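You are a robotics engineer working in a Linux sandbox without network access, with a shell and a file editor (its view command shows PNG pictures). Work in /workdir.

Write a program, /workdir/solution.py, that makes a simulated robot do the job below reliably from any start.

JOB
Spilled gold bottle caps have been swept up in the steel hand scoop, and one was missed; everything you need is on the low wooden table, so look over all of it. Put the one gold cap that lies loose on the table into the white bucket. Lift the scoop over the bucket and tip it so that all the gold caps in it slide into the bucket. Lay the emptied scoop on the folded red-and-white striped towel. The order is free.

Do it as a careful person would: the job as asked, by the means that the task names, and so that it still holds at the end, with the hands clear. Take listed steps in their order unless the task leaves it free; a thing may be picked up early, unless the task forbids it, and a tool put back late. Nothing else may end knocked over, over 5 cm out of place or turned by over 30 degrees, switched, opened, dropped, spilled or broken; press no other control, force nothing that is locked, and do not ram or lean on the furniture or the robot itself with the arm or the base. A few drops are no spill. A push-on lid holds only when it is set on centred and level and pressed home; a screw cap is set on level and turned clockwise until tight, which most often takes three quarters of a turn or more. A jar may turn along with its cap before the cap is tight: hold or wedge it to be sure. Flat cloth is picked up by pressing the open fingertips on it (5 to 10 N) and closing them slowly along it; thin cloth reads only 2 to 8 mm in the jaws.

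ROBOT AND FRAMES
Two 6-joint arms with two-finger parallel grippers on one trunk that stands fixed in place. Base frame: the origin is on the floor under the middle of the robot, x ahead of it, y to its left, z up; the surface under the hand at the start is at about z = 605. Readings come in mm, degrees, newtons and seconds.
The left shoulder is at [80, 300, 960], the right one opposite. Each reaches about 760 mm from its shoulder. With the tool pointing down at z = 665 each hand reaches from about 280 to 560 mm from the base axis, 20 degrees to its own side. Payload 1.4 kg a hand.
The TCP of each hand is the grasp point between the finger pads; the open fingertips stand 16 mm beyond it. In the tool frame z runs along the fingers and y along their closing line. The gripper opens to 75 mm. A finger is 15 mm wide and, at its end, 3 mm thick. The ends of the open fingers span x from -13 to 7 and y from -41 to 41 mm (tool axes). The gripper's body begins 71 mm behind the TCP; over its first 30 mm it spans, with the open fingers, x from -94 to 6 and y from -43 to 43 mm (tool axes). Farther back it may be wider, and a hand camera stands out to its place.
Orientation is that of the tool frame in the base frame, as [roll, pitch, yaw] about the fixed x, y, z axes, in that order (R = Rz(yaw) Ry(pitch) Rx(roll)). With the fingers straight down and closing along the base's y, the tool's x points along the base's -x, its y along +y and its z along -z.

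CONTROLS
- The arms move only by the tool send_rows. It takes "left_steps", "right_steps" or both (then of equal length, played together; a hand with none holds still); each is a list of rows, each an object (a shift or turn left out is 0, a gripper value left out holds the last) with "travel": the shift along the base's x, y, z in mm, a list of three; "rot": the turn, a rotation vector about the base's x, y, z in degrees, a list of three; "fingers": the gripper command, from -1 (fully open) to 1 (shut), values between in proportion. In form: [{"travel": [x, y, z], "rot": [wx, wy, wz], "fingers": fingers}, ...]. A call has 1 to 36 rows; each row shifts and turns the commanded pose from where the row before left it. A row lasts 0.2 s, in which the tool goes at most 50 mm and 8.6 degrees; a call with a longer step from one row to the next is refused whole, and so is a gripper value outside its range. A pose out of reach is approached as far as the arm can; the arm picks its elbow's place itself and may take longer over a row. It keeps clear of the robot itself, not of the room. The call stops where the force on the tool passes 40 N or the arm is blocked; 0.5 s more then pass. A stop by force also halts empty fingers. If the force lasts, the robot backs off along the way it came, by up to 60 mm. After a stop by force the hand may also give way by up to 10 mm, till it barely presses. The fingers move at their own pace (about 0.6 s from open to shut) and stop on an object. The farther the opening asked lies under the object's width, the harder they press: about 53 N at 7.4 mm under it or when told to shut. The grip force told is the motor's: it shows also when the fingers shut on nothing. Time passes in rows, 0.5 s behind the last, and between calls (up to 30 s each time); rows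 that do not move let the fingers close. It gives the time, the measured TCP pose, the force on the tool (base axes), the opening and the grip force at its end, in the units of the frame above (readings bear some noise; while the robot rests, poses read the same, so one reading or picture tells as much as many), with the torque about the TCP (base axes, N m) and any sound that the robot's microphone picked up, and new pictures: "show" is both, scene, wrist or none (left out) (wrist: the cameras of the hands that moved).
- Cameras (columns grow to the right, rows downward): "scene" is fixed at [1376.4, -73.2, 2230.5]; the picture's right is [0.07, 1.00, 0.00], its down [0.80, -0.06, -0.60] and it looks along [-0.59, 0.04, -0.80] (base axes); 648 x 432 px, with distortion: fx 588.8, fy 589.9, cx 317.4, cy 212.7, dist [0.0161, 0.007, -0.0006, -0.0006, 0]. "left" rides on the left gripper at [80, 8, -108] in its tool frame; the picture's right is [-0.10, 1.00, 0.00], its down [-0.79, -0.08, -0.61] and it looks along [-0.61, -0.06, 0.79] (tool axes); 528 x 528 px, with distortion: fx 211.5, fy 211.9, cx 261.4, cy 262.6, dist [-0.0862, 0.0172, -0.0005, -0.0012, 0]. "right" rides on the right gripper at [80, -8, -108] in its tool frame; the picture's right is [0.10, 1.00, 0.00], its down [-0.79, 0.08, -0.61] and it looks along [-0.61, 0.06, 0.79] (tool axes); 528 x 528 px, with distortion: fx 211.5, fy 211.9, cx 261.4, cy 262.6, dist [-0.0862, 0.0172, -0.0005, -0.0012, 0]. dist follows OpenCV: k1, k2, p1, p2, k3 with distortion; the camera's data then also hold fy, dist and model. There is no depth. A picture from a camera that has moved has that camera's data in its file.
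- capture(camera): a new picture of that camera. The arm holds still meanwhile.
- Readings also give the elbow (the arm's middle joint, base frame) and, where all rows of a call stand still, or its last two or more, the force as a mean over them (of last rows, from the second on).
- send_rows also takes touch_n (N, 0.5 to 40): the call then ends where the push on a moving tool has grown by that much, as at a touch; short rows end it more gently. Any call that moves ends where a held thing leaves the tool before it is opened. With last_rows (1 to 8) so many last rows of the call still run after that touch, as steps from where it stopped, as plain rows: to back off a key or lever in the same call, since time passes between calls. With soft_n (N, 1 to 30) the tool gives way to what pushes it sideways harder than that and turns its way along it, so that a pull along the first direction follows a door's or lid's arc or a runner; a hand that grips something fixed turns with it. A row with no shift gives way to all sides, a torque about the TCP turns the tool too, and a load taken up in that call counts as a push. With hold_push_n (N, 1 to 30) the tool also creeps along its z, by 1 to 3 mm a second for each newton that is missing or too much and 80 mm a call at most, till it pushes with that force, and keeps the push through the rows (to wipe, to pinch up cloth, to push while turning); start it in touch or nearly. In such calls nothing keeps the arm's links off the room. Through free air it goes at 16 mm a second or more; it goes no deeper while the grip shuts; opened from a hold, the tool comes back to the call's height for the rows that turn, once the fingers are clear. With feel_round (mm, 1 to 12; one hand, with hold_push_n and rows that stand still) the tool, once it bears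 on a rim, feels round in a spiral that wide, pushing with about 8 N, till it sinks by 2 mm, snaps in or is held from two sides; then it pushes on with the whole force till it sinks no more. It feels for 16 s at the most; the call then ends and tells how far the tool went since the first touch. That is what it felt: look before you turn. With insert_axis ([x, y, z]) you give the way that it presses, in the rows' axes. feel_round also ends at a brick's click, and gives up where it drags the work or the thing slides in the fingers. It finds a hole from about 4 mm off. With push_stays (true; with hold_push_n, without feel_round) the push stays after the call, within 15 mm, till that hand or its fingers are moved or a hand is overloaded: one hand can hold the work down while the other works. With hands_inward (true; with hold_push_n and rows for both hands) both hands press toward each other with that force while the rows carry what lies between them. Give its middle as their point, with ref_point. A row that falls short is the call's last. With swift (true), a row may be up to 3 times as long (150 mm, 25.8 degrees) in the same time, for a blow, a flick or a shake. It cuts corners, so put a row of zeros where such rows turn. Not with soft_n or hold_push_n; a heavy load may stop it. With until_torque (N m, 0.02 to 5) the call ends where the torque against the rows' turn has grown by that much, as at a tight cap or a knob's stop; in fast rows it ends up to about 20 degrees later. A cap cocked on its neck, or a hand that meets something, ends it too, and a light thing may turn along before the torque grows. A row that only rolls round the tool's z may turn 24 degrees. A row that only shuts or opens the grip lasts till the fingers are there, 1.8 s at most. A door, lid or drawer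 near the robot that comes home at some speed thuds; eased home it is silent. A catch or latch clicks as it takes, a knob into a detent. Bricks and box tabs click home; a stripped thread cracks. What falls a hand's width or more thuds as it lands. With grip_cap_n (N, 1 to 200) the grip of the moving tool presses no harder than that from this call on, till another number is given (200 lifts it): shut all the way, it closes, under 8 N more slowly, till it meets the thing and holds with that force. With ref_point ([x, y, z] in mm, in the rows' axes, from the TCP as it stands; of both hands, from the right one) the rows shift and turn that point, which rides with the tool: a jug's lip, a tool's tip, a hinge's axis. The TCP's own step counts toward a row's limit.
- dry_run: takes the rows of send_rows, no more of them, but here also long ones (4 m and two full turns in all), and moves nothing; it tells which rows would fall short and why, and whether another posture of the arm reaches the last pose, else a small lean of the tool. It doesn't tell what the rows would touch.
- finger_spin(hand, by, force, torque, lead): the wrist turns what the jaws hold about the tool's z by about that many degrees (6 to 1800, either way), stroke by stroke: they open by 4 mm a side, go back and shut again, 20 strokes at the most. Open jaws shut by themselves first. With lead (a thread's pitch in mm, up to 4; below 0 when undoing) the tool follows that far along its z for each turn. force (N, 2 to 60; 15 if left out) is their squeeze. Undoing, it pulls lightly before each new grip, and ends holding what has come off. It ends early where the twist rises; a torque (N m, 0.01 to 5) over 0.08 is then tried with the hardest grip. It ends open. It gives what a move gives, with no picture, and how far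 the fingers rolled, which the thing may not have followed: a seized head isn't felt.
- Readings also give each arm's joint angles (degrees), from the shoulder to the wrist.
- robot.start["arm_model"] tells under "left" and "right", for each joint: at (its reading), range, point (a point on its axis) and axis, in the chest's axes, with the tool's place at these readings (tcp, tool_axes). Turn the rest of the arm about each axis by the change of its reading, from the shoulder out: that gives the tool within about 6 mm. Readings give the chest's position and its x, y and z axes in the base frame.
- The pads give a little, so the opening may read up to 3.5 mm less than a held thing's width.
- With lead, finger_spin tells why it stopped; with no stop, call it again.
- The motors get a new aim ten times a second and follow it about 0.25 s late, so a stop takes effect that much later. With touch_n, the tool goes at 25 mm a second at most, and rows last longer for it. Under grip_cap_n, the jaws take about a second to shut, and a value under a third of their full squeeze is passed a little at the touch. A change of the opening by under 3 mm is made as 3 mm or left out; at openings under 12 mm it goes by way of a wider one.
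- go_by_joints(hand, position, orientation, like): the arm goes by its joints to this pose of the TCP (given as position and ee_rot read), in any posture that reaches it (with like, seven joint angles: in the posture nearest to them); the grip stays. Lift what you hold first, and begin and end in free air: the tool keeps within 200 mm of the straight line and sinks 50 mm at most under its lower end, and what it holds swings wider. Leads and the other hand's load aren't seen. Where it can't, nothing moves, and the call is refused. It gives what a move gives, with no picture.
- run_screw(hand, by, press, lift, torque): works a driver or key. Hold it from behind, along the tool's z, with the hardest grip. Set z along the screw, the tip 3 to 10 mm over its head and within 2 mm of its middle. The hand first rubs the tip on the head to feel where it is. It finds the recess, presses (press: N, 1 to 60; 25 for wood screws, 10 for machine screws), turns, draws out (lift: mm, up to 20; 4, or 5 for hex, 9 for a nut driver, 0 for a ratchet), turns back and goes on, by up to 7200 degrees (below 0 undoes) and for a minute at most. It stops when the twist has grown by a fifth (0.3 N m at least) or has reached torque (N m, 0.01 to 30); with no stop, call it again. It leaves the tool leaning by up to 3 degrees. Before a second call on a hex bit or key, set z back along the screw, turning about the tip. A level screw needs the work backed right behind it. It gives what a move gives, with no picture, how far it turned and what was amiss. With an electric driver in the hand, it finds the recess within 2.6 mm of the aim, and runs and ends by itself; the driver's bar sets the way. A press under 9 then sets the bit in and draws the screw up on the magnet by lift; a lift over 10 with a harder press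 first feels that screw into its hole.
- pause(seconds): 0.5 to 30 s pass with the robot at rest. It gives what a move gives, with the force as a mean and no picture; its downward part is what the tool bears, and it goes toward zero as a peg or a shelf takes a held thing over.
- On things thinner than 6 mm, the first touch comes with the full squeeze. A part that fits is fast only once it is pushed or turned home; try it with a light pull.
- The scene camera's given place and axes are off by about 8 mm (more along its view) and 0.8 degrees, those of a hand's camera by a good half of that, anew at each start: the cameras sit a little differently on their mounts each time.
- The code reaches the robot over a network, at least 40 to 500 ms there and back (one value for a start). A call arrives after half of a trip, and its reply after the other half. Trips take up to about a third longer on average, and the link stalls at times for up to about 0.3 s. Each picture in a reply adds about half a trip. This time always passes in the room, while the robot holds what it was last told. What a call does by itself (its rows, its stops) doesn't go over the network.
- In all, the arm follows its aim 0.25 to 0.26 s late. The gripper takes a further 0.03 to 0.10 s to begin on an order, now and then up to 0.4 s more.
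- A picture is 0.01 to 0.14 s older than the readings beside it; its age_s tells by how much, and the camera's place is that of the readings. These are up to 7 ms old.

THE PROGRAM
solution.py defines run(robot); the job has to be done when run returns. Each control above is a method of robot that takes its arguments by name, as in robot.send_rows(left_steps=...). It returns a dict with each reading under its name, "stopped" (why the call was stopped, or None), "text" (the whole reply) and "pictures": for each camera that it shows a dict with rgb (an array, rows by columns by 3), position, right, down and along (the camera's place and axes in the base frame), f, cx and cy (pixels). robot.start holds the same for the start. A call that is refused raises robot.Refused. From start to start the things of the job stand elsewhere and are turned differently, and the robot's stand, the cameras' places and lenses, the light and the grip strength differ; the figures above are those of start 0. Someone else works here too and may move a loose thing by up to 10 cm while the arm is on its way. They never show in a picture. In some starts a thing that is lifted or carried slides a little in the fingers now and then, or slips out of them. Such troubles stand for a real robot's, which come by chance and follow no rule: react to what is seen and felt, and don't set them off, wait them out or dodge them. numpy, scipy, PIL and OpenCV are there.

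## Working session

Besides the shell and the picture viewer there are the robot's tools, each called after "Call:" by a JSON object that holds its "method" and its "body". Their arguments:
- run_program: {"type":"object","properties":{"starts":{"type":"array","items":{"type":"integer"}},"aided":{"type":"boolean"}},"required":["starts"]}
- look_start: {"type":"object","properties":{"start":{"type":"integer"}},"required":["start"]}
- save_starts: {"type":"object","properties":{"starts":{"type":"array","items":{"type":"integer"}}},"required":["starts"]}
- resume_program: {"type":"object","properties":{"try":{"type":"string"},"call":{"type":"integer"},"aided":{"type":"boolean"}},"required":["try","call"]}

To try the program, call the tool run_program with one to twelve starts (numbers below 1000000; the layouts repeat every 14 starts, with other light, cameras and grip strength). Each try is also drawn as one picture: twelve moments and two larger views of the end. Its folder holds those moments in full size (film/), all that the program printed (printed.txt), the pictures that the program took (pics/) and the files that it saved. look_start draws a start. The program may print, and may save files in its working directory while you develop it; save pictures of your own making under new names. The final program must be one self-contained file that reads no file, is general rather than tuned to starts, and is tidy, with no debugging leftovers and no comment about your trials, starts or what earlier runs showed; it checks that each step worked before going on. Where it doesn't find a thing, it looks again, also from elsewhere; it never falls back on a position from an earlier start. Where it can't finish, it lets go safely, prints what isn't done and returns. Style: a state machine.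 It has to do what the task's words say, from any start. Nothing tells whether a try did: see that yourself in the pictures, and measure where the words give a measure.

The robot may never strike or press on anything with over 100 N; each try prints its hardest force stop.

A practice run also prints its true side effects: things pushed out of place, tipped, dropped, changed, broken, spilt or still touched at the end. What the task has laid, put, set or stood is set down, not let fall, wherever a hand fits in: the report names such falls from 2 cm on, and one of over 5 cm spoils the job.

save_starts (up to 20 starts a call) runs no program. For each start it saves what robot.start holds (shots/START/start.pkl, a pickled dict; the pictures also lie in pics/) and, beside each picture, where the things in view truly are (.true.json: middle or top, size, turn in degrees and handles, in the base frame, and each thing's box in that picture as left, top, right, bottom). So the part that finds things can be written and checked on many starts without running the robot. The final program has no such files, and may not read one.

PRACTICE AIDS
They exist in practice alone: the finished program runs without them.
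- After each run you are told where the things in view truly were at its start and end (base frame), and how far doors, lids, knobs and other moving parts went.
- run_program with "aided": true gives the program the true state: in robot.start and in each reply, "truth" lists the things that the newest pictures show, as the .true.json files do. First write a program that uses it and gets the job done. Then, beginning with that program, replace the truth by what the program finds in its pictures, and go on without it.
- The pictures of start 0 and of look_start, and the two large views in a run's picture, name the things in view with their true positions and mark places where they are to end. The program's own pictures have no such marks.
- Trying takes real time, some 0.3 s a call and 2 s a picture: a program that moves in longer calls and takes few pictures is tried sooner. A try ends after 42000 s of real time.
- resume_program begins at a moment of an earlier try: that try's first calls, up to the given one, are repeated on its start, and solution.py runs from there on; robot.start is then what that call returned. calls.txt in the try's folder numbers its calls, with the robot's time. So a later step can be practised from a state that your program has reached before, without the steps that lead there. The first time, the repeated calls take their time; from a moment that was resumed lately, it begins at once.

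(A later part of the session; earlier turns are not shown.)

```bash
cd /workdir && cat src/11_find.py
```

```text
# ---------------------------------------------------------------- finding things

CELL = 3.0
CHART = np.stack(np.meshgrid(np.arange(150, 850, CELL), np.arange(-600, 600, CELL), indexing="ij"), -1)

SCOOP_OUTLINE = outline(
    [[(86, 0, 7), (79, 8, 7), (62, 9, 5), (25, 7, 1), (8, 7, 1)],
     [(0, 12, 14), (0, 33, 14), (-50, 36, 13), (-75, 37, 9), (-95, 36.5, 1), (-110, 34, -8),
      (-122, 24, -15), (-130, 9, -21), (-130, 0, -21)]], facing=UP, spacing=5)
SCOOP_BACK = np.linspace((-3, -34, 11), (0, 32, 17), 30)
SCOOP_SIDES = np.vstack([np.linspace(SCOOP_BACK[0], (-60, -37.5, 9), 30),
                         np.linspace(SCOOP_BACK[-1], (-60, 35.5, 12.5), 30)])


def from_above(view, feature, z):
    """How far each cell of the chart is in sight, and the map's value there."""
    return view.sample(np.dstack([CHART, np.full(CHART.shape[:2], z)]), feature)


def best_match(chart, points, weights, yaws):
    """The x, y and yaw at which weighted points gather most from a chart."""
    bins = (np.arange(-50, 52) - 0.5) * CELL
    scores = []
    for yaw in yaws:
        x, y, _ = turn(yaw * UP) @ points.T
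        kernel = np.histogram2d(x, y, bins, weights=weights)[0]
        scores.append(cv2.filter2D(np.float32(chart), -1, kernel, borderType=cv2.BORDER_CONSTANT))
    index, row, column = np.unravel_index(np.argmax(scores), np.shape(scores))
    return np.r_[CHART[row, column], yaws[index]]


def bucket_shape(bucket, margin):
    return [*bucket, 0] + np.vstack([circle(RIM_RADIUS + margin, RIM_Z), circle(FLOOR_RADIUS, FLOOR_Z)])


def bowl_shape(scoop, margin):
    return scoop.place(grid([LIP[X] - margin, margin], [-37 - margin, 37 + margin], [-22, 15]))


def find_bucket(view):
    """The x and y of the white bucket's axis, from its outline and its bright rim.

    The outline runs along the foot where the outer wall faces the camera, and along the rim elsewhere.
    """
    rim, foot, outward = circle(RIM_RADIUS, RIM_Z), circle(FLOOR_RADIUS, FLOOR_Z), circle(1, 0)
    wall_normals = outward - UP * (RIM_RADIUS - FLOOR_RADIUS) / (RIM_Z - FLOOR_Z)
    bright = view.logs.min(2)
    white = 0.7 * bright + 0.4 * (view.grey - view.wood)

    def edge(places):
        facing = ((view.position - places[:, None] - rim) * wall_normals).sum(2, keepdims=True) > 0
        return places[:, None] + np.where(facing, foot, rim)

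    def falls(places, *widths):
        points = edge(places)
        scale = np.maximum(np.linalg.norm(points - view.position, axis=2, keepdims=True) / 300, 1)
        return np.tanh([3 * view.steps(points, outward, scale * width, white)[0] for width in widths])

    def cost(places):
        inner_edge = view.steps(places[:, None] + rim - 8 * outward, -outward, 3, bright)[0]
        return (3e-4 * (places[:, Z] - 5) ** 2
                - (falls(places, 1.5, 4, 10).sum(0) + np.tanh(8 * inner_edge)).mean(1))

    trials = view.pose[:3] * [1, 1, 0] + grid(*[np.arange(-450, 451, 12.5)] * 2, [0, 18])
    rough = trials[falls(trials, 12, 30).sum((0, 2)).argmax()]
    place = best_of(cost, rough - 24, rough + 24, axis=Z, rounds=25)[None]
    body = place + np.vstack([circle(radius, z) for radius in (45, 90) for z in (FLOOR_Z, RIM_Z)])
    outlined = (falls(place, 4, 10).max(0) > 0.3).mean() > 0.38
    return place[0, :2] if outlined and view.share(body, view.grey + view.gold) > 0.88 else None


def gold_patches(view, z):
    """For each patch of gold: where it is if it lies at that height, and how many caps' area it has."""
    def hull(pixels):
        return cv2.moments(cv2.convexHull(np.float32(view.on_plane(pixels, z)[:, :2])))

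    labels, _ = ndimage.label(cv2.morphologyEx(np.uint8(view.gold > 0.5), cv2.MORPH_OPEN, np.ones((3, 3))))
    cap = np.vstack([circle(CAP_RADIUS, sign * CAP_HEIGHT / 2) for sign in (-1, 1)])
    for index, box in enumerate(ndimage.find_objects(labels), 1):
        pixels = np.argwhere(labels[box] == index)[:, ::-1] + [box[1].start, box[0].start]
        seen = hull(pixels)
        if len(pixels) >= 30 and seen["m00"] > 0 and view.clear[box].mean() > 0.3:
            middle = np.array([seen["m10"] / seen["m00"], seen["m01"] / seen["m00"], z])
            if apart(middle, view.position) < 4 * (view.position[Z] - z):
                yield middle, seen["m00"] / hull(view.project(middle + cap))["m00"]


def find_cap(view, near, within):
    """The middle of the cap on the table that is nearest to a place."""
    caps = [middle for middle, area in gold_patches(view, TABLE_Z + CAP_HEIGHT / 2)
            if 0.45 < area < 2.6 and apart(middle, near) < within]
    return min(caps, key=lambda cap: apart(cap, near), default=None)


def shows_gold(view, shape):
    """Whether a good part of a cap shows where the picture has that shape."""
    radius = CAP_RADIUS * view.focal[X] / np.linalg.norm(shape.mean(0) - view.position)
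    gold = cv2.morphologyEx(np.uint8(view.gold * view.clear > 0.5), cv2.MORPH_OPEN, np.ones((3, 3)))
    return gold[view.silhouette(shape)].sum() > 0.2 * np.pi * radius ** 2


def find_scoop(view):
    """The frame of the lying scoop, from the shape that it cuts out of the wood or the red stripes."""
    points, normals = SCOOP_OUTLINE
    handle, left = points[:, X] > 0, points[:, Y] > 0
    ground = np.maximum(view.wood, view.red)
    colours = 2 * view.logs.mean(2), 4 * view.tint[..., 0], 6 * view.tint[..., 1]

    def steps(frames, width, *maps):
        return view.steps(frames.place(points), frames.turned(normals), width, *maps)

    def sharpness(frames):
        return np.mean([np.tanh(np.linalg.norm(steps(frames, width, *colours), axis=0))
                        for width in (1.0, 2.5)], axis=(0, -1))

    def cost(changes):
        frames = rough.moved(changes)
        return 0.3 * steps(frames, 4, ground)[0].mean(1) - sharpness(frames)

    sight, chart = from_above(view, ground, HANDLE_Z + 8)
    x, y, yaw = best_match(sight * (chart - 0.5), np.vstack([points + 7 * normals, points - 5 * normals]),
                           np.r_[1 + handle, -1 - handle], np.arange(-180, 180, 6))
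    rough = Frame(np.array([x, y, HANDLE_Z]), turn(yaw * UP))
    on_towel = view.share(rough.place((points + 10 * normals)[~handle]), view.red) > 0.12
    rough.origin = view.on_plane(view.project(rough.origin), HANDLE_Z + on_towel * (TOWEL_Z - TABLE_Z))
    play = np.array([14, 9, 0, 0, 0, 8])
    scoop = rough.moved(minimise(cost, -play, play, rounds=25))
    contrast = -steps(scoop, 4, ground)[0]
    stands_out = min(contrast[handle & left].mean(), contrast[handle & ~left].mean(), 4 * contrast[~handle].mean())
    return scoop if sharpness(scoop) > 0.33 and stands_out > (0.1 if on_towel else 0.45) else None


def find_hold(view, first_hold):
    """How the scoop sits in the hand by now, from the edges of its back plate and its sides."""
    def sharp_edges(axis):
        slope = np.linalg.norm(np.gradient(np.dstack([view.logs.mean(2), 2 * view.tint]), axis=axis), axis=2)
        edges = ramp(ndimage.white_tophat(slope, np.roll([7, 1], axis)), 0.006, 0.04)
        return sum(weight * ndimage.gaussian_filter(edges, blur) for blur, weight in ((1, 1), (3, 1), (9, -0.6)))

    def cost(changes):
        frames = first_hold.in_base(view.pose).moved(changes)
        return (0.03 * np.hypot(1, changes / [3, 1, 2, 4, 4, 2]).sum(1)
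                - view.sample(frames.place(SCOOP_BACK), across)[1].mean(1)
                - 2 * view.sample(frames.place(SCOOP_SIDES), along)[1].mean(1))

    across, along = sharp_edges(0), sharp_edges(1)
    change = best_of(cost, [-12, -2, -6, -14, -43, -11], [12, 2, 6, 14, 5, 11], axis=4, parts=8)
    return first_hold.moved(change * [1, 1, 1, 0, 1, 1]) if cost(change[None]) < -2.2 else None


def find_towel(view, near=None):
    """The x, y and yaw of the square of red stripes.

    Near a given place it may be mostly hidden: the bare wood round it then tells where it lies.
    """
    sight, red = from_above(view, view.red, TOWEL_Z)
    wood = from_above(view, view.wood, TOWEL_Z)[1]
    disc = cv2.getStructuringElement(cv2.MORPH_ELLIPSE, (15, 15))
    cloth = cv2.morphologyEx(np.uint8(sight * red > 0.5), cv2.MORPH_CLOSE, disc)
    chart = sight * np.where(cloth, 1, -0.1 - wood)
    yaws = np.arange(-45, 45, 6)
    if near is not None:
        chart -= 2e-6 * apart(CHART, near) ** 2
        yaws = near[2] + np.arange(-12, 13, 4)
    square = grid(*[np.linspace(-0.48, 0.48, 52) * TOWEL_SIDE] * 2, [0])
    towel = best_match(chart - chart.min(), square, None, yaws)
    surface = [*towel[:2], TOWEL_Z] + square @ turn(towel[2] * UP).T
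    in_sight = view.sample(surface)[0].mean()
    striped = view.share(surface, view.red) > 0.15 and view.share(surface, view.grey) > 0.35
    found = striped and in_sight > 0.75 if near is None else striped or in_sight < 0.2
    return towel if found else None
```

```bash
cd /workdir && cat src/20_plan.py src/30_arm.py
```

```text
# ---------------------------------------------------------------- planning

WRIST = np.array([-44.0, 0.0, -166.0])
UPPER_ARM, FOREARM, WRIST_LINK = 264.0, 252.3, 74.0
ELBOW_CRANK = np.radians(13.76)

# Balls (x, y, z, radius) round the wrist's motors (outward, sideways, along) and round the scoop.
WRIST_BALLS = np.array(
    [(88, 24 * np.cos(a), 24 * np.sin(a), 6) for a in np.radians([0, 45, 90, 135, 180])]
    + [(88, 17, -40, 6), (88, -17, -40, 6), (60, 0, 0, 30), (60, 0, -20, 30),
       (0, 10, -74, 33), (0, -10, -74, 33), (0, 0, -45, 38)])
SCOOP_BALLS = np.array(
    [(x, y, z, 5) for x in (-3, -40, -80)
     for y, z in ((-33, 9), (-27, -10), (0, -20), (27, -10), (33, 9))]
    + [(-112, -26, -11, 5), (-112, 26, -11, 5), (-127, 0, -20, 5), (50, 0, 3, 10), (76, 0, 6, 10)],
    float)


def hand_balls(side, gap):
    """Balls round the hand in the tool frame; the first four are the ends of the fingers."""
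    half = gap / 2
    pairs = [(-3, half, 9, 7), (-10, half, -12, 14), (0, half + 8, -35, 10), (-25, half + 5, -35, 13)]
    pairs += [(x, half + 14, -58, 12) for x in (-2, -30, -58, -86)]
    pairs += [(x, 32, -80, 14) for x in (-4, -44, -84)]
    balls = [(x, sign * y, z, r) for x, y, z, r in pairs for sign in (-1, 1)]
    balls += [(-82, 0, -85, 16), (-82, 0, -112, 18)]
    balls += [(87 + x, 8 * side + y, -117 + z, 3)
              for x, z in ((13, 2), (2, -13), (-13, -2), (-2, 13)) for y in (-10, 10)]
    balls += [(-44, 0, z, 31) for z in (-105, -125, -145, -165, -185)]
    balls += [(x, 6 * side, -120, 8) for x in (5, 25, 45, 62)]
    return np.array(balls, float)


def arm_base(side):
    return np.array([60.0, 300.0 * side, 960.0])


def posture(side, poses):
    """How far poses overstrain the joints, and the balls round the wrist and the forearm."""
    def dot(a, b):
        return (a * b).sum(-1)

    def swung(angle):
        return outward * np.sin(angle)[:, None] + UP * np.cos(angle)[:, None]

    axes = tool_axes(poses)
    wrist = poses[:, :3] + axes @ WRIST
    outward = (wrist - arm_base(side)) * [1, 1, 0]
    outward /= np.linalg.norm(outward, axis=1, keepdims=True)
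    sideways = np.cross(UP, outward)
    slope = np.arctan2(dot(axes[..., Z], outward), axes[:, Z, Z]) % (2 * np.pi)
    along = swung(slope)
    motor = np.cross(along, sideways)
    hinge = wrist - WRIST_LINK * along
    span = hinge - arm_base(side) - 20 * outward
    reach = np.linalg.norm(span, axis=1)
    bend = np.arccos(np.clip(
        (reach ** 2 - UPPER_ARM ** 2 - FOREARM ** 2) / (2 * UPPER_ARM * FOREARM), -1, 1))
    shoulder = (np.arctan2(dot(span, outward), span[:, Z])
                - np.arctan2(FOREARM * np.sin(bend), UPPER_ARM + FOREARM * np.cos(bend)))
    forearm = shoulder + bend + ELBOW_CRANK
    joints = np.degrees([shoulder, slope - forearm,
                         np.arcsin(np.clip(dot(axes[..., Z], sideways), -1, 1)),
                         np.arctan2(dot(axes[..., Y], motor), -dot(axes[..., X], motor))]).T
    strain = 2 * over(abs(joints), [112, 83, 78, 113]).sum(1) + over(abs(reach - 350), 158)

    lengths = np.arange(30, 200, 20)
    centres = np.concatenate(
        [wrist[:, None] + WRIST_BALLS[:, :3] @ np.stack([motor, sideways, along], 1),
         hinge[:, None] - lengths[:, None] * swung(forearm)[:, None]], 1)
    return strain, centres, np.r_[WRIST_BALLS[:, 3], np.full(len(lengths), 30)]


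def bucket_distance(points, bucket, inside):
    """Distance of points from the bucket and its bail; below zero on the wrong side of the wall."""
    radius, z = apart(points, bucket), points[..., Z]
    share = np.clip((z - TABLE_Z) / (RIM_Z - TABLE_Z), 0, 1)
    beyond_wall = radius - (FLOOR_RADIUS + 2 + share * (RIM_RADIUS - FLOOR_RADIUS - 7))
    across = np.where(inside, -beyond_wall, beyond_wall)
    from_wall = np.where(z < RIM_Z, across, np.hypot(across, z - RIM_Z)) - 2
    return np.minimum(from_wall, np.hypot(radius - RIM_RADIUS - 8, z - RIM_Z + 22) - 12)


def minimise(cost, low, high, rounds=50):
    """The best point of a box, for a cost that takes many points at once."""
    return differential_evolution(
        lambda points: cost(points.T), list(zip(low, high)), maxiter=rounds, popsize=20, tol=0,
        seed=0, recombination=0.9, polish=False, vectorized=True, updating="deferred").x


def best_of(cost, low, high, axis, parts=2, rounds=40):
    """As minimise, but with a search of its own for each slice of the box along one axis."""
    cuts = np.linspace(low[axis], high[axis], parts + 1)
    cut = np.arange(len(low)) == axis
    options = np.array([minimise(cost, np.where(cut, first, low), np.where(cut, last, high), rounds)
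                        for first, last in zip(cuts, cuts[1:])])
    return options[cost(options).argmin()]


def bringing(point, target, angles):
    """The poses with these angles that bring a point of the tool frame to the target."""
    poses = np.concatenate([np.zeros_like(angles), angles], -1)
    poses[..., :3] = target - tool_axes(poses) @ point
    return poses


def blend(first, second, shares):
    """Poses on the way from one to the other, along which the wrist goes straight."""
    wrists = from_tool(first, WRIST) + np.outer(shares, from_tool(second, WRIST) - from_tool(first, WRIST))
    return bringing(WRIST, wrists, first[3:] + np.outer(shares, second[3:] - first[3:]))


def trace(waypoints, parts=30):
    shares = np.linspace(0, 1, parts + 1)[1:]
    return np.vstack([waypoints[0]] + [blend(a, b, shares) for a, b in zip(waypoints, waypoints[1:])])


@dataclass
class Planner:
    """Finds poses that one arm reaches while it and a held scoop keep off the bucket and the table."""
    side: int
    bucket: np.ndarray
    gap: float
    hold: Frame = None

    def judge(self, poses):
        """For each pose: the strain on the joints and the room left round the arm."""
        strain, centres, radii = posture(self.side, poses)
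        balls, may_touch, lead = hand_balls(self.side, self.gap), 4, np.zeros(3)
        if self.hold is not None:
            balls = np.vstack([np.c_[self.hold.place(SCOOP_BALLS[:, :3]), SCOOP_BALLS[:, 3]], balls])
            may_touch, lead = may_touch + len(SCOOP_BALLS), self.hold.place(LIP)
        axes = tool_axes(poses)
        centres = np.concatenate([poses[:, None, :3] + balls[:, :3] @ np.swapaxes(axes, 1, 2), centres], 1)
        radii = np.r_[balls[:, 3], radii]
        room = (centres[..., Z] - radii)[:, may_touch:].min(1) - TABLE_Z + 10
        if self.bucket is not None:
            inside = apart(poses[:, :3] + axes @ lead, self.bucket)[:, None] < FLOOR_RADIUS + 10
            room = np.minimum(room, (bucket_distance(centres, self.bucket, inside) - radii).min(1))
        return strain, room

    def cost(self, poses, ample=35.0):
        strain, room = self.judge(poses)
        return 10 * strain + over(ample, room) + 2 * over(12.0, room) + 6 * over(3.0, room)

    def allows(self, poses, least_room=0.0):
        strain, room = self.judge(np.array(poses))
        return strain.max() < 8 and room.min() > least_room

    def eased(self, pose, before, low, high, ample=35.0):
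        """The pose, changed within bounds so that it and the way to it are in reach and clear."""
        def cost(trials):
            change = ((trials - pose) * [1, 1, 1, 2, 4, 4]) ** 2
            return self.cost(trials, ample) + self.cost((trials + before) / 2, ample) + 0.012 * change.sum(1)

        return minimise(cost, low, high, rounds=20) if cost(pose[None]) > 0 else pose

    def shaft(self, bottom):
        """Poses from the bottom one up to the travel height."""
        step = np.array([40, 40, 0, 15, 8, 8] if self.hold is None else [40, 40, 0, 15, 0, 0])
        poses = [bottom]
        for z in np.linspace(bottom[Z], TRAVEL_Z, 10)[1:]:
            straight = raised(poses[-1], z - poses[-1][Z])
            play = step * (0.5 if len(poses) == 1 else 1)
            poses.append(self.eased(straight, poses[-1], straight - play, straight + play))
        return np.array(poses)

    def route(self, start, goal):
        """Waypoints from one pose above the bucket's height to another."""
        play = np.array([90, 90, 0, 0, 20, 20] if self.hold is None else [90, 90, 0, 20, 4, 8])
        poses = [start]
        for pose in blend(start, goal, np.arange(1, 6) / 6):
            poses.append(self.eased(pose, poses[-1], pose - play, raised(pose + play, 80), ample=60))
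        return [*poses[1:], goal]

    def cap_grasp(self, cap):
        """The pose that has a lying cap between the ends of the fingers."""
        plain = bearing(cap - arm_base(self.side))

        def cost(angles):
            poses = bringing(PINCH, cap, angles)
            return (self.cost(poses) + self.cost(raised(poses, 45))
                    + (abs(angles - [plain, 0, 0]) * [0.05, 0.5, 2.0]).sum(1) + 6 * over(abs(angles[:, 2]), 5))

        return bringing(PINCH, cap, best_of(cost, [plain - 115, -45, -12], [plain + 115, 50, 12], axis=0))

    def floor_pose(self):
        """A roomy pose that has a held cap on the bucket's floor, or as near to it as the arm gets."""
        plain = bearing(self.bucket - arm_base(self.side)[:2])
        z = FLOOR_Z + CAP_HEIGHT + 1

        def cost(poses):
            lift = poses[:, Z] - z
            return self.cost(poses) + 0.01 * (poses[:, PITCH:] ** 2).sum(1) + 0.4 * lift + 0.035 * lift ** 2

        return best_of(cost, [*self.bucket - 70, z, plain - 125, -30, -30],
                       [*self.bucket + 70, z + 45, plain + 125, 30, 30], axis=YAW, rounds=80)

    def handle_grasp(self, scoop):
        """The most upright pose that closes across the scoop's handle."""
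        fixed = [*scoop.place(GRIP), bearing(scoop.axes[:, X])]

        def cost(poses):
            return (self.cost(poses) + self.cost(raised(poses, 55))
                    + 0.5 * abs(poses[:, PITCH] - 5) + 2 * abs(poses[:, BANK]))

        return minimise(cost, [*fixed, -25, -25], [*fixed, 36, 25], rounds=25)

    def level(self):
        """The yaw, pitch and bank at which the held scoop is level with its handle along x."""
        return pose_from(np.zeros(3), self.hold.axes.T)[3:]

    def pour(self):
        """Poses that tip the held scoop from about level to nearly upright, its lip over the bucket."""
        heights = RIM_Z + np.array([70.0, 50.0, 20.0, -5.0, -20.0, -25.0])
        share = np.linspace(0, 1, len(heights))[:, None]

        def stages(trials):
            """Per stage: the lip's offset from the bucket's axis, and the scoop's yaw, tip and bank."""
            return trials[:, None, :5] * (1 - share) + trials[:, None, 5:] * share

        def poses(trials):
            chain = stages(trials).reshape(-1, 5)
            lips = np.c_[chain[:, :2] + self.bucket, np.tile(heights, len(trials))]
            return bringing(self.hold.place(LIP), lips, chain[:, 2:] + self.level())

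        def cost(trials):
            first, last = trials[:, :5], trials[:, 5:]
            return (self.cost(poses(trials), 30).reshape(len(trials), -1).sum(1)
                    + (stages(trials) ** 2 @ [0.004, 0.004, 0, 0, 0.03]).sum(1)
                    + 0.2 * abs(first[:, 2] - last[:, 2]) + 0.05 * abs(first[:, 2])
                    + 2 * first[:, 3] - 3 * last[:, 3])

        yaw = 40 * self.side
        return poses(minimise(cost, [-75, -75, yaw - 90, -5, -18, -55, -55, yaw - 90, 74, -18],
                              [75, 75, yaw + 90, 12, 18, 55, 55, yaw + 90, 84, 18], rounds=70)[None])

    def lay(self, towel):
        """The pose that rests the held scoop on the middle of the towel, by preference corner to corner."""
        def poses(angles):
            return bringing(self.hold.place(SOLE), [*towel[:2], TOWEL_Z + 1], angles + self.level())

        def cost(angles):
            return (self.cost(poses(angles), 50) + self.cost(raised(poses(angles), 100), 50)
                    + abs(angles) @ [0.05, 8, 3] + 0.2 * abs((angles[:, 0] - towel[2]) % 90 - 45))

        return poses(best_of(cost, [-120, -4, -12], [120, 6, 12], axis=0))


# ---------------------------------------------------------------- the arms

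FELL_SHORT = re.compile(r"out of reach.*?row (\d+).*?short by ([\d.]+) mm and ([\d.]+) degrees")


class Setback(Exception):
    """A step did not work; the robot backs off, looks afresh and tries again."""


class Arm:
    """One arm with its camera: the last readings, the pose last told, and the way back up."""

    def __init__(self, robot, name):
        self.robot, self.name = robot, name
        self.side = 1 if name == "left" else -1
        self._read(robot.start)
        self.aim = self.pose.copy()
        self.way_out = [raised(self.pose, TRAVEL_Z - self.pose[Z])]
        self.cast = colour_cast(View(robot.start["pictures"][name], self.pose, self.gap))
        self.mount_errors = []
        self._calibrate(robot.start["pictures"][name])

    def _read(self, reply):
        axes = Rotation.from_euler("xyz", reply[self.name + "_ee_rot"], degrees=True).as_matrix()
        self.pose = pose_from(reply[self.name + "_position"], axes)
        self.gap = reply[self.name + "_finger_gap"]

    def _calibrate(self, picture):
        self.mount_errors.append(mount_error(View(picture, self.pose, self.gap, self.cast)))

    def _send(self, rows, **options):
        reply = self.robot.send_rows(**{self.name + "_steps": rows}, **options)
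        self._read(reply)
        return reply

    def _play(self, poses):
        """Sends poses as rows, and goes on after a row that falls a little short."""
        while len(poses):
            part = np.vstack([self.aim, poses[:36]])
            axes = tool_axes(part)
            reply = self._send([{"travel": shift.tolist(), "rot": rot.tolist()} for shift, rot
                                in zip(np.diff(part[:, :3], axis=0), turn_between(axes[:-1], axes[1:]))])
            if reply["stopped"]:
                self.aim = self.aim + difference(self.pose, self.aim)
                raise Setback(reply["stopped"].split(";")[0])
            short = FELL_SHORT.search(reply["text"])
            row = int(short[1]) if short else len(part) - 1
            shortfall = np.repeat([float(short[2]), float(short[3])] if short else [0, 0], 3)
            error = np.clip(difference(self.pose, part[row]), -shortfall, shortfall)
            self.aim = part[row] + error
            if shortfall[X] > 25 or shortfall[YAW] > 10:
                raise Setback(f"the {self.name} arm cannot reach")
            poses = poses[row:] + np.outer(np.linspace(1, 0, len(poses) - row + 1)[1:], error)

    def _rows(self, waypoints, speed):
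        path = trace([self.aim, *waypoints])
        axes = tool_axes(path)
        effort = np.maximum(np.linalg.norm(np.diff(path[:, :3], axis=0), axis=1) / (0.2 * speed),
                            np.linalg.norm(turn_between(axes[:-1], axes[1:]), axis=1) / (0.045 * speed))
        progress = np.r_[0, np.cumsum(effort + 1e-9)]
        count = int(np.ceil(progress[-1])) + 2
        pace = np.minimum(3, np.minimum(np.arange(count) + 1, count - np.arange(count)))
        marks = np.cumsum(pace) / pace.sum() * progress[-1]
        return np.stack([np.interp(marks, progress, column) for column in path.T], 1)

    def move(self, waypoints, speed=160.0):
        """Goes through the waypoints, starting and ending gently."""
        if len(waypoints):
            self._play(self._rows(waypoints, speed))

    def retreat(self, speed=160.0):
        """Rises the way it came down."""
        self.move([pose for pose in self.way_out if pose[Z] > self.aim[Z] + 10], speed)
        self.way_out = []

    def lower(self, shaft, slack):
        """Sinks in short steps until it is slack under the shaft's bottom or rests on something.

        The soft arm is steered sideways onto the shaft.  A touch shows as a height that no
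        longer follows the command.
        """
        free_lag = np.clip(self.pose[Z] - self.aim[Z], 2, 9)
        for _ in range(20):
            height = self.pose[Z]
            left = height - shaft[0, Z] + slack
            if left < 2:
                break
            step = np.clip(left / 2, 4, 8)
            goal = np.array([np.interp(height - step, shaft[:, Z], column) for column in shaft.T])
            goal[:2] = self.aim[:2] + 0.7 * (goal - self.pose)[:2]
            goal[Z] = self.aim[Z] - step
            self._play(blend(self.aim, goal, [0.5, 1.0]))
            pressed = self.pose[Z] - self.aim[Z] - free_lag
            if pressed > 14 or (pressed > 5 and height - self.pose[Z] < 1.5):
                self._play(blend(self.aim, raised(self.aim, pressed), [0.5, 1.0]))
                break

    def open(self, gap):
        self._send([{"fingers": 1 - 2 * gap / FULL_GAP}] * 2)

    def grip(self, force):
        self._send([{"fingers": 1.0}] * 3, grip_cap_n=force)

    def look(self):
        picture = self.robot.capture(camera=self.name)["pictures"][self.name]
        if len(self.mount_errors) < 5 and self.gap > 50 and self.pose[Z] > TABLE_Z + 100:
            self._calibrate(picture)
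        return View(picture, self.pose, self.gap, self.cast, np.median(self.mount_errors, 0))
```

```bash
cd /workdir && cat src/40_job.py
```

```text
# ---------------------------------------------------------------- the job

# Places to look from, for the left hand; the first is also where a hand waits.
STATIONS = np.array([(330, 330, 960, 0, 5, 0), (440, 60, 960, -32, 15, 0), (330, 130, 960, -32, -5, 0),
                     (500, 320, 950, 0, 22, 0), (470, 350, 940, -75, 0, 0)], float)
OWN_SIDE = 280.0
OPEN_GAP = 62.0
CAP_FORCE, FULL_FORCE = 20.0, 200.0
MOST_SETBACKS = 6


class State(Enum):
    SURVEY = auto()
    PICK_CAP = auto()
    PUT_CAP = auto()
    PICK_SCOOP = auto()
    POUR = auto()
    LAY_SCOOP = auto()
    RECOVER = auto()
    LET_GO = auto()
    FINISH = auto()
    DONE = auto()


def still_there(found, what):
    if found is None:
        raise Setback(f"the {what} is no longer there")
    return found


class Job:
    """The state machine: each state is the method of that name, and returns the next state."""

    def __init__(self, robot):
        self.robot = robot
        self.arms = [Arm(robot, "right"), Arm(robot, "left")]
        self.bucket = self.watched_bucket = self.towel = self.cap = self.scoop = None
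        self.picked_from = self.first_hold = self.hold = None
        self.cap_in_bucket = self.scoop_empty = self.scoop_laid = self.maybe_spilled = False
        self.part = "bucket"
        self.setbacks = {"bucket": 0, "cap": 0, "scoop": 0}

    def run(self):
        state = State.SURVEY
        while state is not State.DONE and sum(self.setbacks.values()) < 4 * MOST_SETBACKS:
            try:
                state = getattr(self, state.name.lower())()
            except (Setback, self.robot.Refused) as setback:
                print(f"{state.name}: {setback}")
                self.setbacks[self.part] += 1
                state = State.RECOVER
        self.report()

    # ------------------------------------------------------------ states

    def survey(self):
        """Looks over the table and chooses what to do next."""
        self.part = "bucket"
        if self.given_up():
            return State.FINISH
        if self.bucket is None:
            self.bucket = self.search(find_bucket, "bucket")
        if not self.scoop_laid:
            self.scoop = self.look_for(self.lying_scoop, self.arms[::-1])

        self.part = "cap"
        if not self.given_up():
            everywhere = self.maybe_spilled or not self.cap_in_bucket
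            self.cap = self.look_for(self.loose_cap, self.arms, STATIONS if everywhere else STATIONS[:1])
            if self.cap is not None:
                self.cap_in_bucket = False
                return State.PICK_CAP

        self.part = "scoop"
        if self.given_up() or (self.scoop_empty and self.scoop_laid):
            return State.FINISH
        if self.scoop is None:
            raise Setback("the scoop is not to be seen")
        return State.PICK_SCOOP

    def pick_cap(self):
        def plan():
            planner = self.planner(arm)
            return self.checked(planner, planner.shaft(planner.cap_grasp(self.cap)), "cap")

        def correction(view):
            view.hide(bucket_shape(self.bucket, -30))
            last, self.cap = self.cap, still_there(find_cap(view, self.cap, 150), "cap")
            return np.r_[self.cap - last, 0, 0, 0]

        arm = self.arm = min(self.arms, key=self.effort_for_cap)
        self.post_watcher()
        self.measure_bucket(arm)
        arm.open(OPEN_GAP)
        self.grasp(plan, correction, slack=14, force=CAP_FORCE, widths=(12, 38))
        return State.PUT_CAP

    def put_cap(self):
        """Sets the cap down on the bucket's floor."""
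        def plan():
            planner = Planner(arm.side, self.bucket, arm.gap + 10)
            bottom = planner.floor_pose()
            if not planner.allows([bottom], least_room=-6):
                raise Setback("the hand does not get down into the bucket")
            return planner.shaft(bottom)

        def correction(view):
            shift = still_there(find_bucket(view), "bucket") - self.bucket
            shift *= 0.5 if np.linalg.norm(shift) < 25 else 1
            self.bucket = self.bucket + shift
            return np.r_[shift, 0, 0, 0, 0]

        arm = self.arm
        arm.retreat()
        shaft = self.approach(plan, correction, levels=(9,))
        arm.move(shaft[:0:-1], speed=90)
        arm.lower(shaft, slack=3)
        if arm.pose[Z] > max(shaft[0, Z] + 10, FLOOR_Z + CAP_HEIGHT + 35):
            raise Setback("the hand is held up above the bucket's floor")
        self.release(arm.gap + 10)
        arm.retreat(speed=110)
        if not shows_gold(arm.look(), [*self.bucket, 0] + circle(FLOOR_RADIUS + 20, FLOOR_Z)):
            raise Setback("no cap shows in the bucket")
        self.cap_in_bucket = True
        return State.SURVEY

    def pick_scoop(self):
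        def plan():
            planner = self.planner(arm)
            return self.checked(planner, planner.shaft(planner.handle_grasp(self.scoop)), "scoop's handle")

        def correction(view):
            last, self.scoop = self.scoop, still_there(find_scoop(view), "scoop")
            return np.r_[self.scoop.place(GRIP) - last.place(GRIP), turn_between(last.axes, self.scoop.axes)[Z], 0, 0]

        arm = self.arm = self.nearer_arm(self.scoop.origin)
        if self.towel is None:
            self.towel = self.search(self.whole_towel, "towel")
        self.post_watcher()
        self.measure_bucket(arm)
        arm.open(OPEN_GAP)
        self.scoop_laid = False
        self.grasp(plan, correction, slack=0, force=FULL_FORCE, widths=(11, 27))
        self.hold = self.first_hold = self.scoop.in_tool(arm.pose)
        self.hold.origin[Y] -= self.hold.place(GRIP)[Y]
        return State.LAY_SCOOP if self.scoop_empty else State.POUR

    def pour(self):
        """Tips the scoop over the bucket, while the other hand's camera watches it run empty."""
        arm, watcher = self.arm, self.other(self.arm)
        arm.retreat(speed=100)
        self.look_past_scoop()
        for _ in range(3):
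            planner = self.planner(arm)
            tipping = self.checked(planner, planner.pour(), "bucket's opening")
            self.travel(arm, tipping[0])
            self.look_past_scoop()
            if not self.follow_bucket() and self.lip_slid(planner) < 15:
                break
        arm.move(tipping[1:], speed=100)
        try:
            for _ in range(4):
                self.scoop_empty = not shows_gold(watcher.look(), bowl_shape(self.hold.in_base(arm.pose), 40))
                if self.scoop_empty:
                    return State.LAY_SCOOP
                arm.move([raised(tipping[-1], 25), tipping[-2], tipping[-1]] * 2, speed=180)
            raise Setback("a cap stays in the scoop")
        finally:
            if self.holding():
                self.look_past_scoop()
                arm.move(raised(tipping[::-1], self.lip_slid(planner)), speed=120)

    def lay_scoop(self):
        def plan():
            planner = self.planner(arm)
            return self.checked(planner, planner.shaft(planner.lay(self.towel)), "towel")

        def correction(view):
            planner = self.planner(arm)
            last, self.towel = self.towel, find_towel(self.look_past_scoop(view), near=self.towel)
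            shift = still_there(self.towel, "towel") - last
            return np.r_[shift[:2], 0, 0, 0, 0] if self.lip_slid(planner) < 15 else None

        arm = self.arm
        arm.retreat(speed=100)
        if self.towel is None:
            self.towel = self.search(self.whole_towel, "towel")
        shaft = self.approach(plan, correction, levels=(3, 1))
        arm.lower(shaft, slack=0)
        if arm.pose[Z] > shaft[0, Z] + 25:
            raise Setback("the scoop is held up above the towel")
        self.scoop = self.hold.in_base(arm.pose)
        self.release(50)
        arm.move(shaft[1:4], speed=100)
        self.check_laid(shaft[3])
        return State.SURVEY

    def recover(self):
        """Backs off after a setback, and goes on from what the hand still holds."""
        if self.picked_from is not None and not self.holding():
            self.maybe_spilled = True
            self.release(OPEN_GAP)
        self.arm.retreat(speed=100)
        if not self.holding():
            self.bucket = None
            return State.SURVEY
        if self.given_up():
            return State.LET_GO
        if self.hold is None:
            self.measure_bucket(self.arm)
            return State.PUT_CAP
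        self.measure_bucket(self.other(self.arm))
        self.post_watcher()
        return State.LAY_SCOOP if self.scoop_empty else State.POUR

    def let_go(self):
        """Sets what the hand holds down where it was picked up."""
        arm, shaft = self.arm, self.picked_from
        self.travel(arm, shaft[-1])
        arm.way_out = shaft
        arm.move(shaft[:1:-1], speed=100)
        arm.lower(shaft, slack=0)
        self.release(OPEN_GAP)
        return State.SURVEY

    def finish(self):
        for arm in self.arms:
            self.travel(arm, self.station(arm, STATIONS[0]))
        return State.DONE

    def report(self):
        left = [words for done, words in ((self.cap_in_bucket, "a loose cap is not in the bucket"),
                                          (self.scoop_empty, "the scoop is not emptied into the bucket"),
                                          (self.scoop_laid, "the scoop is not on the towel")) if not done]
        print("Not done: " + "; ".join(left) + "." if left else "The job is done.")

    # ------------------------------------------------------------ moving

    def given_up(self):
        return self.setbacks[self.part] >= MOST_SETBACKS

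    def holding(self):
        return self.picked_from is not None and self.arm.gap > 8

    def other(self, arm):
        return self.arms[arm is self.arms[0]]

    def nearer_arm(self, place):
        return min(self.arms, key=lambda arm: apart(arm_base(arm.side), place))

    def planner(self, arm):
        return Planner(arm.side, self.bucket, arm.gap, self.hold if arm is self.arm else None)

    def effort_for_cap(self, arm):
        planner = Planner(arm.side, self.bucket, OPEN_GAP)
        return planner.cost(planner.cap_grasp(self.cap)[None])[0] + 0.2 * apart(arm_base(arm.side), self.cap)

    @staticmethod
    def checked(planner, poses, what):
        if not planner.allows(poses):
            raise Setback(f"the arm does not get at the {what}")
        return poses

    @staticmethod
    def station(arm, pose):
        return pose * [1, arm.side, 1, arm.side, 1, arm.side]

    def travel(self, arm, pose):
        """Rises and goes to a pose above all that stands near, after the other hand has made room."""
        other = self.other(arm)
        goals = [(arm, pose)]
        if len(other.way_out) or other.side * other.aim[Y] < OWN_SIDE:
            goals.insert(0, (other, self.station(other, STATIONS[0])))
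        for mover, goal in goals:
            mover.retreat()
            if abs(goal - mover.aim).max() > 1:
                mover.move(self.planner(mover).route(mover.aim, goal), speed=160 if self.hold is None else 120)

    def approach(self, plan, correction, levels):
        """Comes down a planned shaft, looks at each of these levels of it, and follows what it sees.

        A small correction shifts the shaft; after a large one, or None, it is planned anew.
        """
        arm = self.arm
        for _ in range(5):
            shaft = plan()
            top = shaft[levels[0]]
            across = [raised(arm.aim, top[Z] - arm.aim[Z]), top]
            if not (len(arm.way_out) and self.planner(arm).allows(trace([arm.aim, *across]), least_room=20)):
                self.travel(arm, shaft[-1])
                across = shaft[levels[0]:-1][::-1]
                if len(across) and self.follow_bucket():
                    continue
            arm.way_out = shaft
            arm.move(across)
            if self.follow_bucket():
                continue
            for level, lower in zip(levels, [*levels[1:], levels[-1]]):
                shift = correction(arm.look())
                if shift is None or np.linalg.norm(shift) > 20 or not self.planner(arm).allows(shaft[:level] + shift):
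                    break
                shaft[:level + 1] += shift
                arm.move(shaft[lower:max(level, lower + 1)][::-1], speed=100)
            else:
                return shaft
        raise Setback("the hand's goal does not stay put")

    def grasp(self, plan, correction, slack, force, widths):
        """Brings the fingers round a thing, makes sure that it is between them, and closes them."""
        arm = self.arm
        shaft = self.approach(plan, correction, levels=(4, 1))
        arm.lower(shaft, slack)
        off = shaft[0] + correction(arm.look()) - arm.pose
        if np.linalg.norm(off[:2]) > 10 or abs(off[Z]) > 16:
            raise Setback("the fingers are not round it")
        arm.grip(force)
        if not widths[0] < arm.gap < widths[1]:
            arm.open(OPEN_GAP)
            raise Setback("the fingers did not close on it")
        self.picked_from = shaft

    def release(self, gap):
        self.picked_from = self.hold = None
        self.arm.open(gap)

    # ------------------------------------------------------------ looking

    def look_for(self, find, arms, stations=STATIONS):
        """Looks from one place after another, with the free hands, until something is found."""
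        for station in stations:
            for arm in arms:
                if arm is not self.arm or self.hold is None:
                    self.travel(arm, self.station(arm, station))
                    found = find(arm.look())
                    if found is not None:
                        return found
        return None

    def search(self, find, what):
        found = self.look_for(find, [self.arm, self.other(self.arm)])
        if found is None:
            raise Setback(f"the {what} is not to be seen")
        return found

    def lying_scoop(self, view):
        view.hide(bucket_shape(self.bucket, 20))
        return find_scoop(view)

    def whole_towel(self, view):
        view.hide(bucket_shape(self.bucket, 20))
        return find_towel(view)

    def loose_cap(self, view):
        view.hide(bucket_shape(self.bucket, 0))
        if self.scoop is not None:
            view.hide(bowl_shape(self.scoop, 30))
        return find_cap(view, view.pose, 350)

    def measure_bucket(self, arm):
        """Measures the bucket from close above, as this arm's own readings have it."""
        base = arm_base(arm.side)[:2]
        yaw = bearing(self.bucket - base)
        self.travel(arm, np.array([*base + min(apart(self.bucket, base) - 45, 500) * heading(yaw), 950, yaw, 18, 0]))
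        self.bucket = still_there(find_bucket(arm.look()), "bucket")

    def post_watcher(self):
        """Has the free hand stand by with its camera on the bucket."""
        watcher = self.other(self.arm)
        place = np.array([370.0, watcher.side * max(300.0, watcher.side * self.bucket[Y] + 270)])
        wish = np.array([*place, 1050, bearing(self.bucket - place), 48, 0])
        play = np.array([60, 15, 20, 25, 5, 0])
        self.travel(watcher, self.planner(watcher).eased(wish, wish, wish - play, wish + play))
        self.watched_bucket = find_bucket(watcher.look())

    def follow_bucket(self):
        """Tells whether the free hand has seen the bucket move, and notes its new place."""
        seen = find_bucket(self.other(self.arm).look())
        if seen is None or self.watched_bucket is None or apart(seen, self.watched_bucket) < 15:
            return False
        self.bucket, self.watched_bucket = self.bucket + seen - self.watched_bucket, seen
        if len(self.arm.way_out):
            self.arm.way_out = self.planner(self.arm).shaft(self.arm.aim)
        return True

    def look_past_scoop(self, view=None):
        """Notes how the scoop sits in the hand, and returns the view of the rest."""
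        view = view or self.arm.look()
        self.hold = find_hold(view, self.first_hold) or self.hold
        view.hide(bowl_shape(self.hold.in_base(view.pose), 3))
        return view

    def lip_slid(self, planner):
        """How far the scoop's lip has moved in the hand since the planner was made."""
        return np.linalg.norm(self.hold.place(LIP) - planner.hold.place(LIP))

    def check_laid(self, above):
        """Looks at the whole of the scoop that has just been let go."""
        arm = self.arm
        wish = above - [*70 * heading(above[YAW]), 0, 0, above[PITCH], 0]
        play = np.array([30, 30, 0, 0, 8, 8])
        arm.move([self.planner(arm).eased(wish, above, wish - play, wish + play)])
        view = arm.look()
        arm.move([above])
        self.scoop = find_scoop(view) or self.scoop
        self.scoop_empty = not shows_gold(view, bowl_shape(self.scoop, 0))
        view.hide(bowl_shape(self.scoop, 3))
        self.towel = find_towel(view, near=self.towel)
        self.scoop_laid = self.towel is not None and apart(self.scoop.place(SOLE), self.towel) < 40
        if not (self.scoop_empty and self.scoop_laid):
            raise Setback("the scoop does not lie empty on the towel")


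def run(robot):
    Job(robot).run()
```

```bash
cd /workdir && ls dev runs | head -100 && cat dev/logger.py dev/views.py dev/data.py dev/ed.py dev/pr dev/sum.py
```

```text
dev:
a1.py
a2.py
a3.py
a4.py
a5.py
a6.py
aided_job.py
build
common.py
data.py
ed.py
kin.py
logger.py
moves.py
posefit.py
pr
probe3.py
probe_head.py
sheet.py
startposes.pkl
sum.py
t_bucket.py
t_find.py
t_hold.py
t_plan.py
t_plan2.py
t_plan3.py
t_towel.py
views.py

runs:
002_start8
003_start11
004_start4
005_start4
006_start4
007_start20
007_start21
007_start22
007_start23
007_start24
007_start25
007_start26
007_start27
007_start28
007_start29
007_start30
007_start31
008_start24
008_start31
008_start4
010_start24
010_start31
010_start32
010_start33
010_start34
010_start35
010_start36
010_start37
011_start35
012_start35
012_start38
012_start39
012_start40
012_start41
012_start42
012_start43
012_start44
012_start45
012_start46
012_start47
012_start48


import pickle as _pickle, time as _time, builtins as _b, traceback as _tb
np.set_printoptions(precision=1, suppress=True, linewidth=220)
_lines = []
def _note(*a): _lines.append(' '.join(str(x) for x in a))
def print(*a): _note('>>>', *a); _b.print(*a)
class _Log:
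    def __init__(s, robot):
        s.r = robot; s.start = robot.start; s.Refused = robot.Refused; s.items = []; s.last = robot.start; s.n = 0; s.seen = {}; s.np = 0
        s.keep(robot.start); s.truth(robot.start)
    def keep(s, o):
        import sys
        f = sys._getframe(2); names = []
        while f and len(names) < 9:
            n = f.f_code.co_name; f = f.f_back
            if n == 'run': break
            if not n.startswith(('_', '<')) and n not in ('move', 'move_over', 'look'): names.append(n)
        e = {k: v for k, v in s.last.items() if k not in ('pictures', 'text')}
        e['truth'] = o.get('truth'); e['tag'] = '>'.join(names[::-1]); e['n'] = s.n
        e['pictures'] = {c: {**p, 'rgb': cv2.imencode('.png', np.array(p['rgb']))[1]} for c, p in o.get('pictures', {}).items()}
        s.np += len(e['pictures']); s.items.append(e); return e['tag']
    def truth(s, o):
        if o.get('truth'):
            tr = o['truth']; caps = [t['centre'] for t in tr if t['name'] == 'spare screw cap']
            now = {t['name'].split()[-1]: (t['centre'], t['yaw'], t['tilt']) for t in tr if t['name'] in ('bucket', 'flour scoop', 'folded tea towel')}
            now['caps'] = caps
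            ch = {k: v for k, v in now.items() if s.seen.get(k) != v}; s.seen.update(now)
            if ch: _note('      truth', ch)
    def send_rows(s, **k):
        o = s.r.send_rows(**k); s.last = o; s.n += 1; tag = s.keep(o)
        h = 'left' if 'left_steps' in k else 'right'
        p = pose_from(o[h + '_position'], Rotation.from_euler('xyz', o[h + '_ee_rot'], degrees=True).as_matrix())
        _note(f"#{s.n} t{o['time']} {h[0]} {tag} n{len(k[h+'_steps'])} {p} F{o[h+'_contact_force']} g{o[h+'_finger_gap']}/{o[h+'_grasp_force']}",
              ('STOP ' + o['stopped'][8:75]) if o['stopped'] else '', [l for l in o['text'].split('\n') if 'reach' in l or 'heard' in l or 'clear of' in l] or '')
        return o
    def capture(s, **k):
        o = s.r.capture(**k); s.n += 1; tag = s.keep(o); _note(f"#{s.n} capture {k['camera']} pic{s.np-1} {tag}"); s.truth(o); return o
def _watch(name):
    f = globals()[name]
    def _g(*a, **k):
        r = f(*a, **k)
        _note('     ', name, (r.origin, Rotation.from_matrix(r.axes if name != 'find_hold' else a[1].axes.T @ r.axes).as_euler('ZYX', degrees=True)) if isinstance(r, Frame) else r); return r
    globals()[name] = _g
for _n in 'find_bucket find_cap find_scoop find_hold find_towel shows_gold mount_error'.split(): _watch(_n)
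def _prelude(log): pass
_run = run
def run(robot):
    log = _Log(robot)
    try: _prelude(log); _run(log)
    except Exception: print(_tb.format_exc()[-900:])
    finally:
        _pickle.dump(log.items, open('log.pkl', 'wb')); open('trace.txt', 'w').write('\n'.join(_lines) + '\n')
import sys,os; sys.path.insert(0,'/workdir/dev')
from data import *
from common import rpy
S=source('00_','10_','11_','20_')
def pose(e,c): return S.pose_from(e[c+'_position'],rpy(e[c+'_ee_rot']))
CAL={}
def calib(key,e,c,p):
    if (key,c) not in CAL:
        v=S.View(p,pose(e,c),e[c+'_finger_gap']); CAL[key,c]=S.colour_cast(v),S.mount_error(v)
    return CAL[key,c]
def views(run,pick=lambda i,e,c:True):
    """calibrated hand views of a run (or of a saved start, by number)"""
    if isinstance(run,int):
        st,T=start(run); L=[(st,c,st['pictures'][c],T) for c in('scene','right','left')]
    else: L=list(shots(run))
    for e,c,p,T in L[:3]:
        if c!='scene': calib(run,e,c,p)
    for i,(e,c,p,T) in enumerate(L):
        if c!='scene' and pick(i,e,c):
            v=S.View(p,pose(e,c),e[c+'_finger_gap'],*CAL[run,c]); v.rgb=p['rgb']; v.T=T; v.label=f'{str(run).replace("_start","s")}/{i}'; v.name=c; v.e=e
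            yield v
def dots(v,im,P,col=(0,255,0),k=1,r=1):
    for u in (v.project(np.atleast_2d(P))+.5)*k-.5: cv2.circle(im,tuple(int(x) for x in u.round()),r,col,-1)
R7=[f'007_start{s}' for s in range(20,32)]
import pickle,glob,sys,numpy as np,cv2,json,types
np.set_printoptions(precision=2,suppress=True,linewidth=220)
def source(*names):
    m=types.ModuleType('sol'); sys.modules['sol']=m
    for f in sorted(glob.glob('/workdir/src/*.py')):
        if not names or any(n in f for n in names): exec(compile(open(f).read(),f,'exec'),m.__dict__)
    return m
def shots(run):
    """(entry, camera name, picture, truth so far) for each picture of a run"""
    d=glob.glob('/workdir/runs/'+run+'*')[0] if not run.startswith('/') else run
    T={}
    for e in pickle.load(open(d+'/log.pkl','rb')):
        if e.get('truth'):
            T=dict(T)
            for t in e['truth']: T[t['name'].split()[-1]]=t
            T['caps']=[t['centre'] for t in e['truth'] if t['name']=='spare screw cap']
        for c,p in e['pictures'].items():
            yield e,c,{**p,'rgb':cv2.imdecode(p['rgb'],1)},T
def start(s):
    st=pickle.load(open(f'/workdir/shots/{s}/start.pkl','rb')); T={'caps':[]}
    for c in ('scene','left','right'):
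        for t in json.load(open(f'/workdir/shots/{s}/pics/000_{c}.true.json'))['things']:
            T[t['name'].split()[-1]]=t
            if t['name']=='spare screw cap' and t['centre'] not in T['caps']: T['caps'].append(t['centre'])
    return st,T
def tile(ims,out,cols,size):
    rows=(len(ims)+cols-1)//cols; W=np.zeros((rows*size,cols*size,3),np.uint8)
    for i,(lab,im) in enumerate(ims):
        im=np.clip(im,0,255).astype(np.uint8)
        if im.ndim==2: im=np.dstack([im]*3)
        k=size/max(im.shape[:2]); im=cv2.resize(im,None,fx=k,fy=k,interpolation=cv2.INTER_AREA if k<1 else cv2.INTER_CUBIC)[:size,:size].copy()
        cv2.putText(im,str(lab),(2,12),0,0.42,(255,0,255),1,cv2.LINE_AA)
        W[(i//cols)*size:(i//cols)*size+im.shape[0],(i%cols)*size:(i%cols)*size+im.shape[1]]=im
    cv2.imwrite(out,W[...,::-1])
class Ed:
    def __init__(s,name):
        import glob; s.p=glob.glob(f'/workdir/src/{name}*')[0]; s.s=open(s.p).read()
    def __enter__(s): return s
    def __exit__(s,t,*a):
        if t is None: open(s.p,'w').write(s.s)
    def rep(s,a,b,n=1):
        assert s.s.count(a)==n,(s.s.count(a),a); s.s=s.s.replace(a,b)
    def between(s,a,b,new):
        i=s.s.index(a); j=s.s.index(b,i); s.s=s.s[:i]+new+s.s[j:]
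#!/bin/bash
cat /workdir/runs/$1/trace.txt | sed 's/array//g; s/\.0\b//g; s/  */ /g; s/\. / /g; s/\.\]/]/g' | cut -c1-${2:-200}
"""one line per run: final truth and notable events"""
import sys,glob,re; sys.path.insert(0,'/workdir/dev')
from data import *
for d in sorted(sum([glob.glob('/workdir/runs/'+a+'*') for a in sys.argv[1:]],[]),key=lambda d:(d.split('/')[-1][:3],int(re.search(r'start(\d+)',d)[1]))):
    try: L=pickle.load(open(d+'/log.pkl','rb'))
    except Exception: print(d,'no log'); continue
    T0={};T={}
    for e in L:
        for t in e.get('truth') or []: T0.setdefault(t['name'],t); T[t['name']]=t
    s=int(re.search(r'start(\d+)',d)[1]); o=f"{d.split('/')[-1]} L{s%14} t{L[-1]['time']:.0f} n{L[-1]['n']}"
    if T:
        c=lambda T,n:np.array(T[n]['centre'])
        o+=f" bucket{(c(T,'bucket')-c(T0,'bucket'))[:2]} towel{(c(T,'folded tea towel')-c(T0,'folded tea towel'))[:2]} scoop-towel{c(T,'flour scoop')-c(T,'folded tea towel')} tilt{T['flour scoop']['tilt']}"
    tr=open(d+'/trace.txt').read()
    m=re.search(r'put_cap>release>open n2 \[\s*\S+\s+\S+\s+(\S+)',tr)
    o+=f" rel{m[1] if m else '-'} short{tr.count('out of reach')} "+' | '.join(l[4:70] for l in tr.split('\n') if l.startswith('>>>') and 'is done' not in l)
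    print(o)
```

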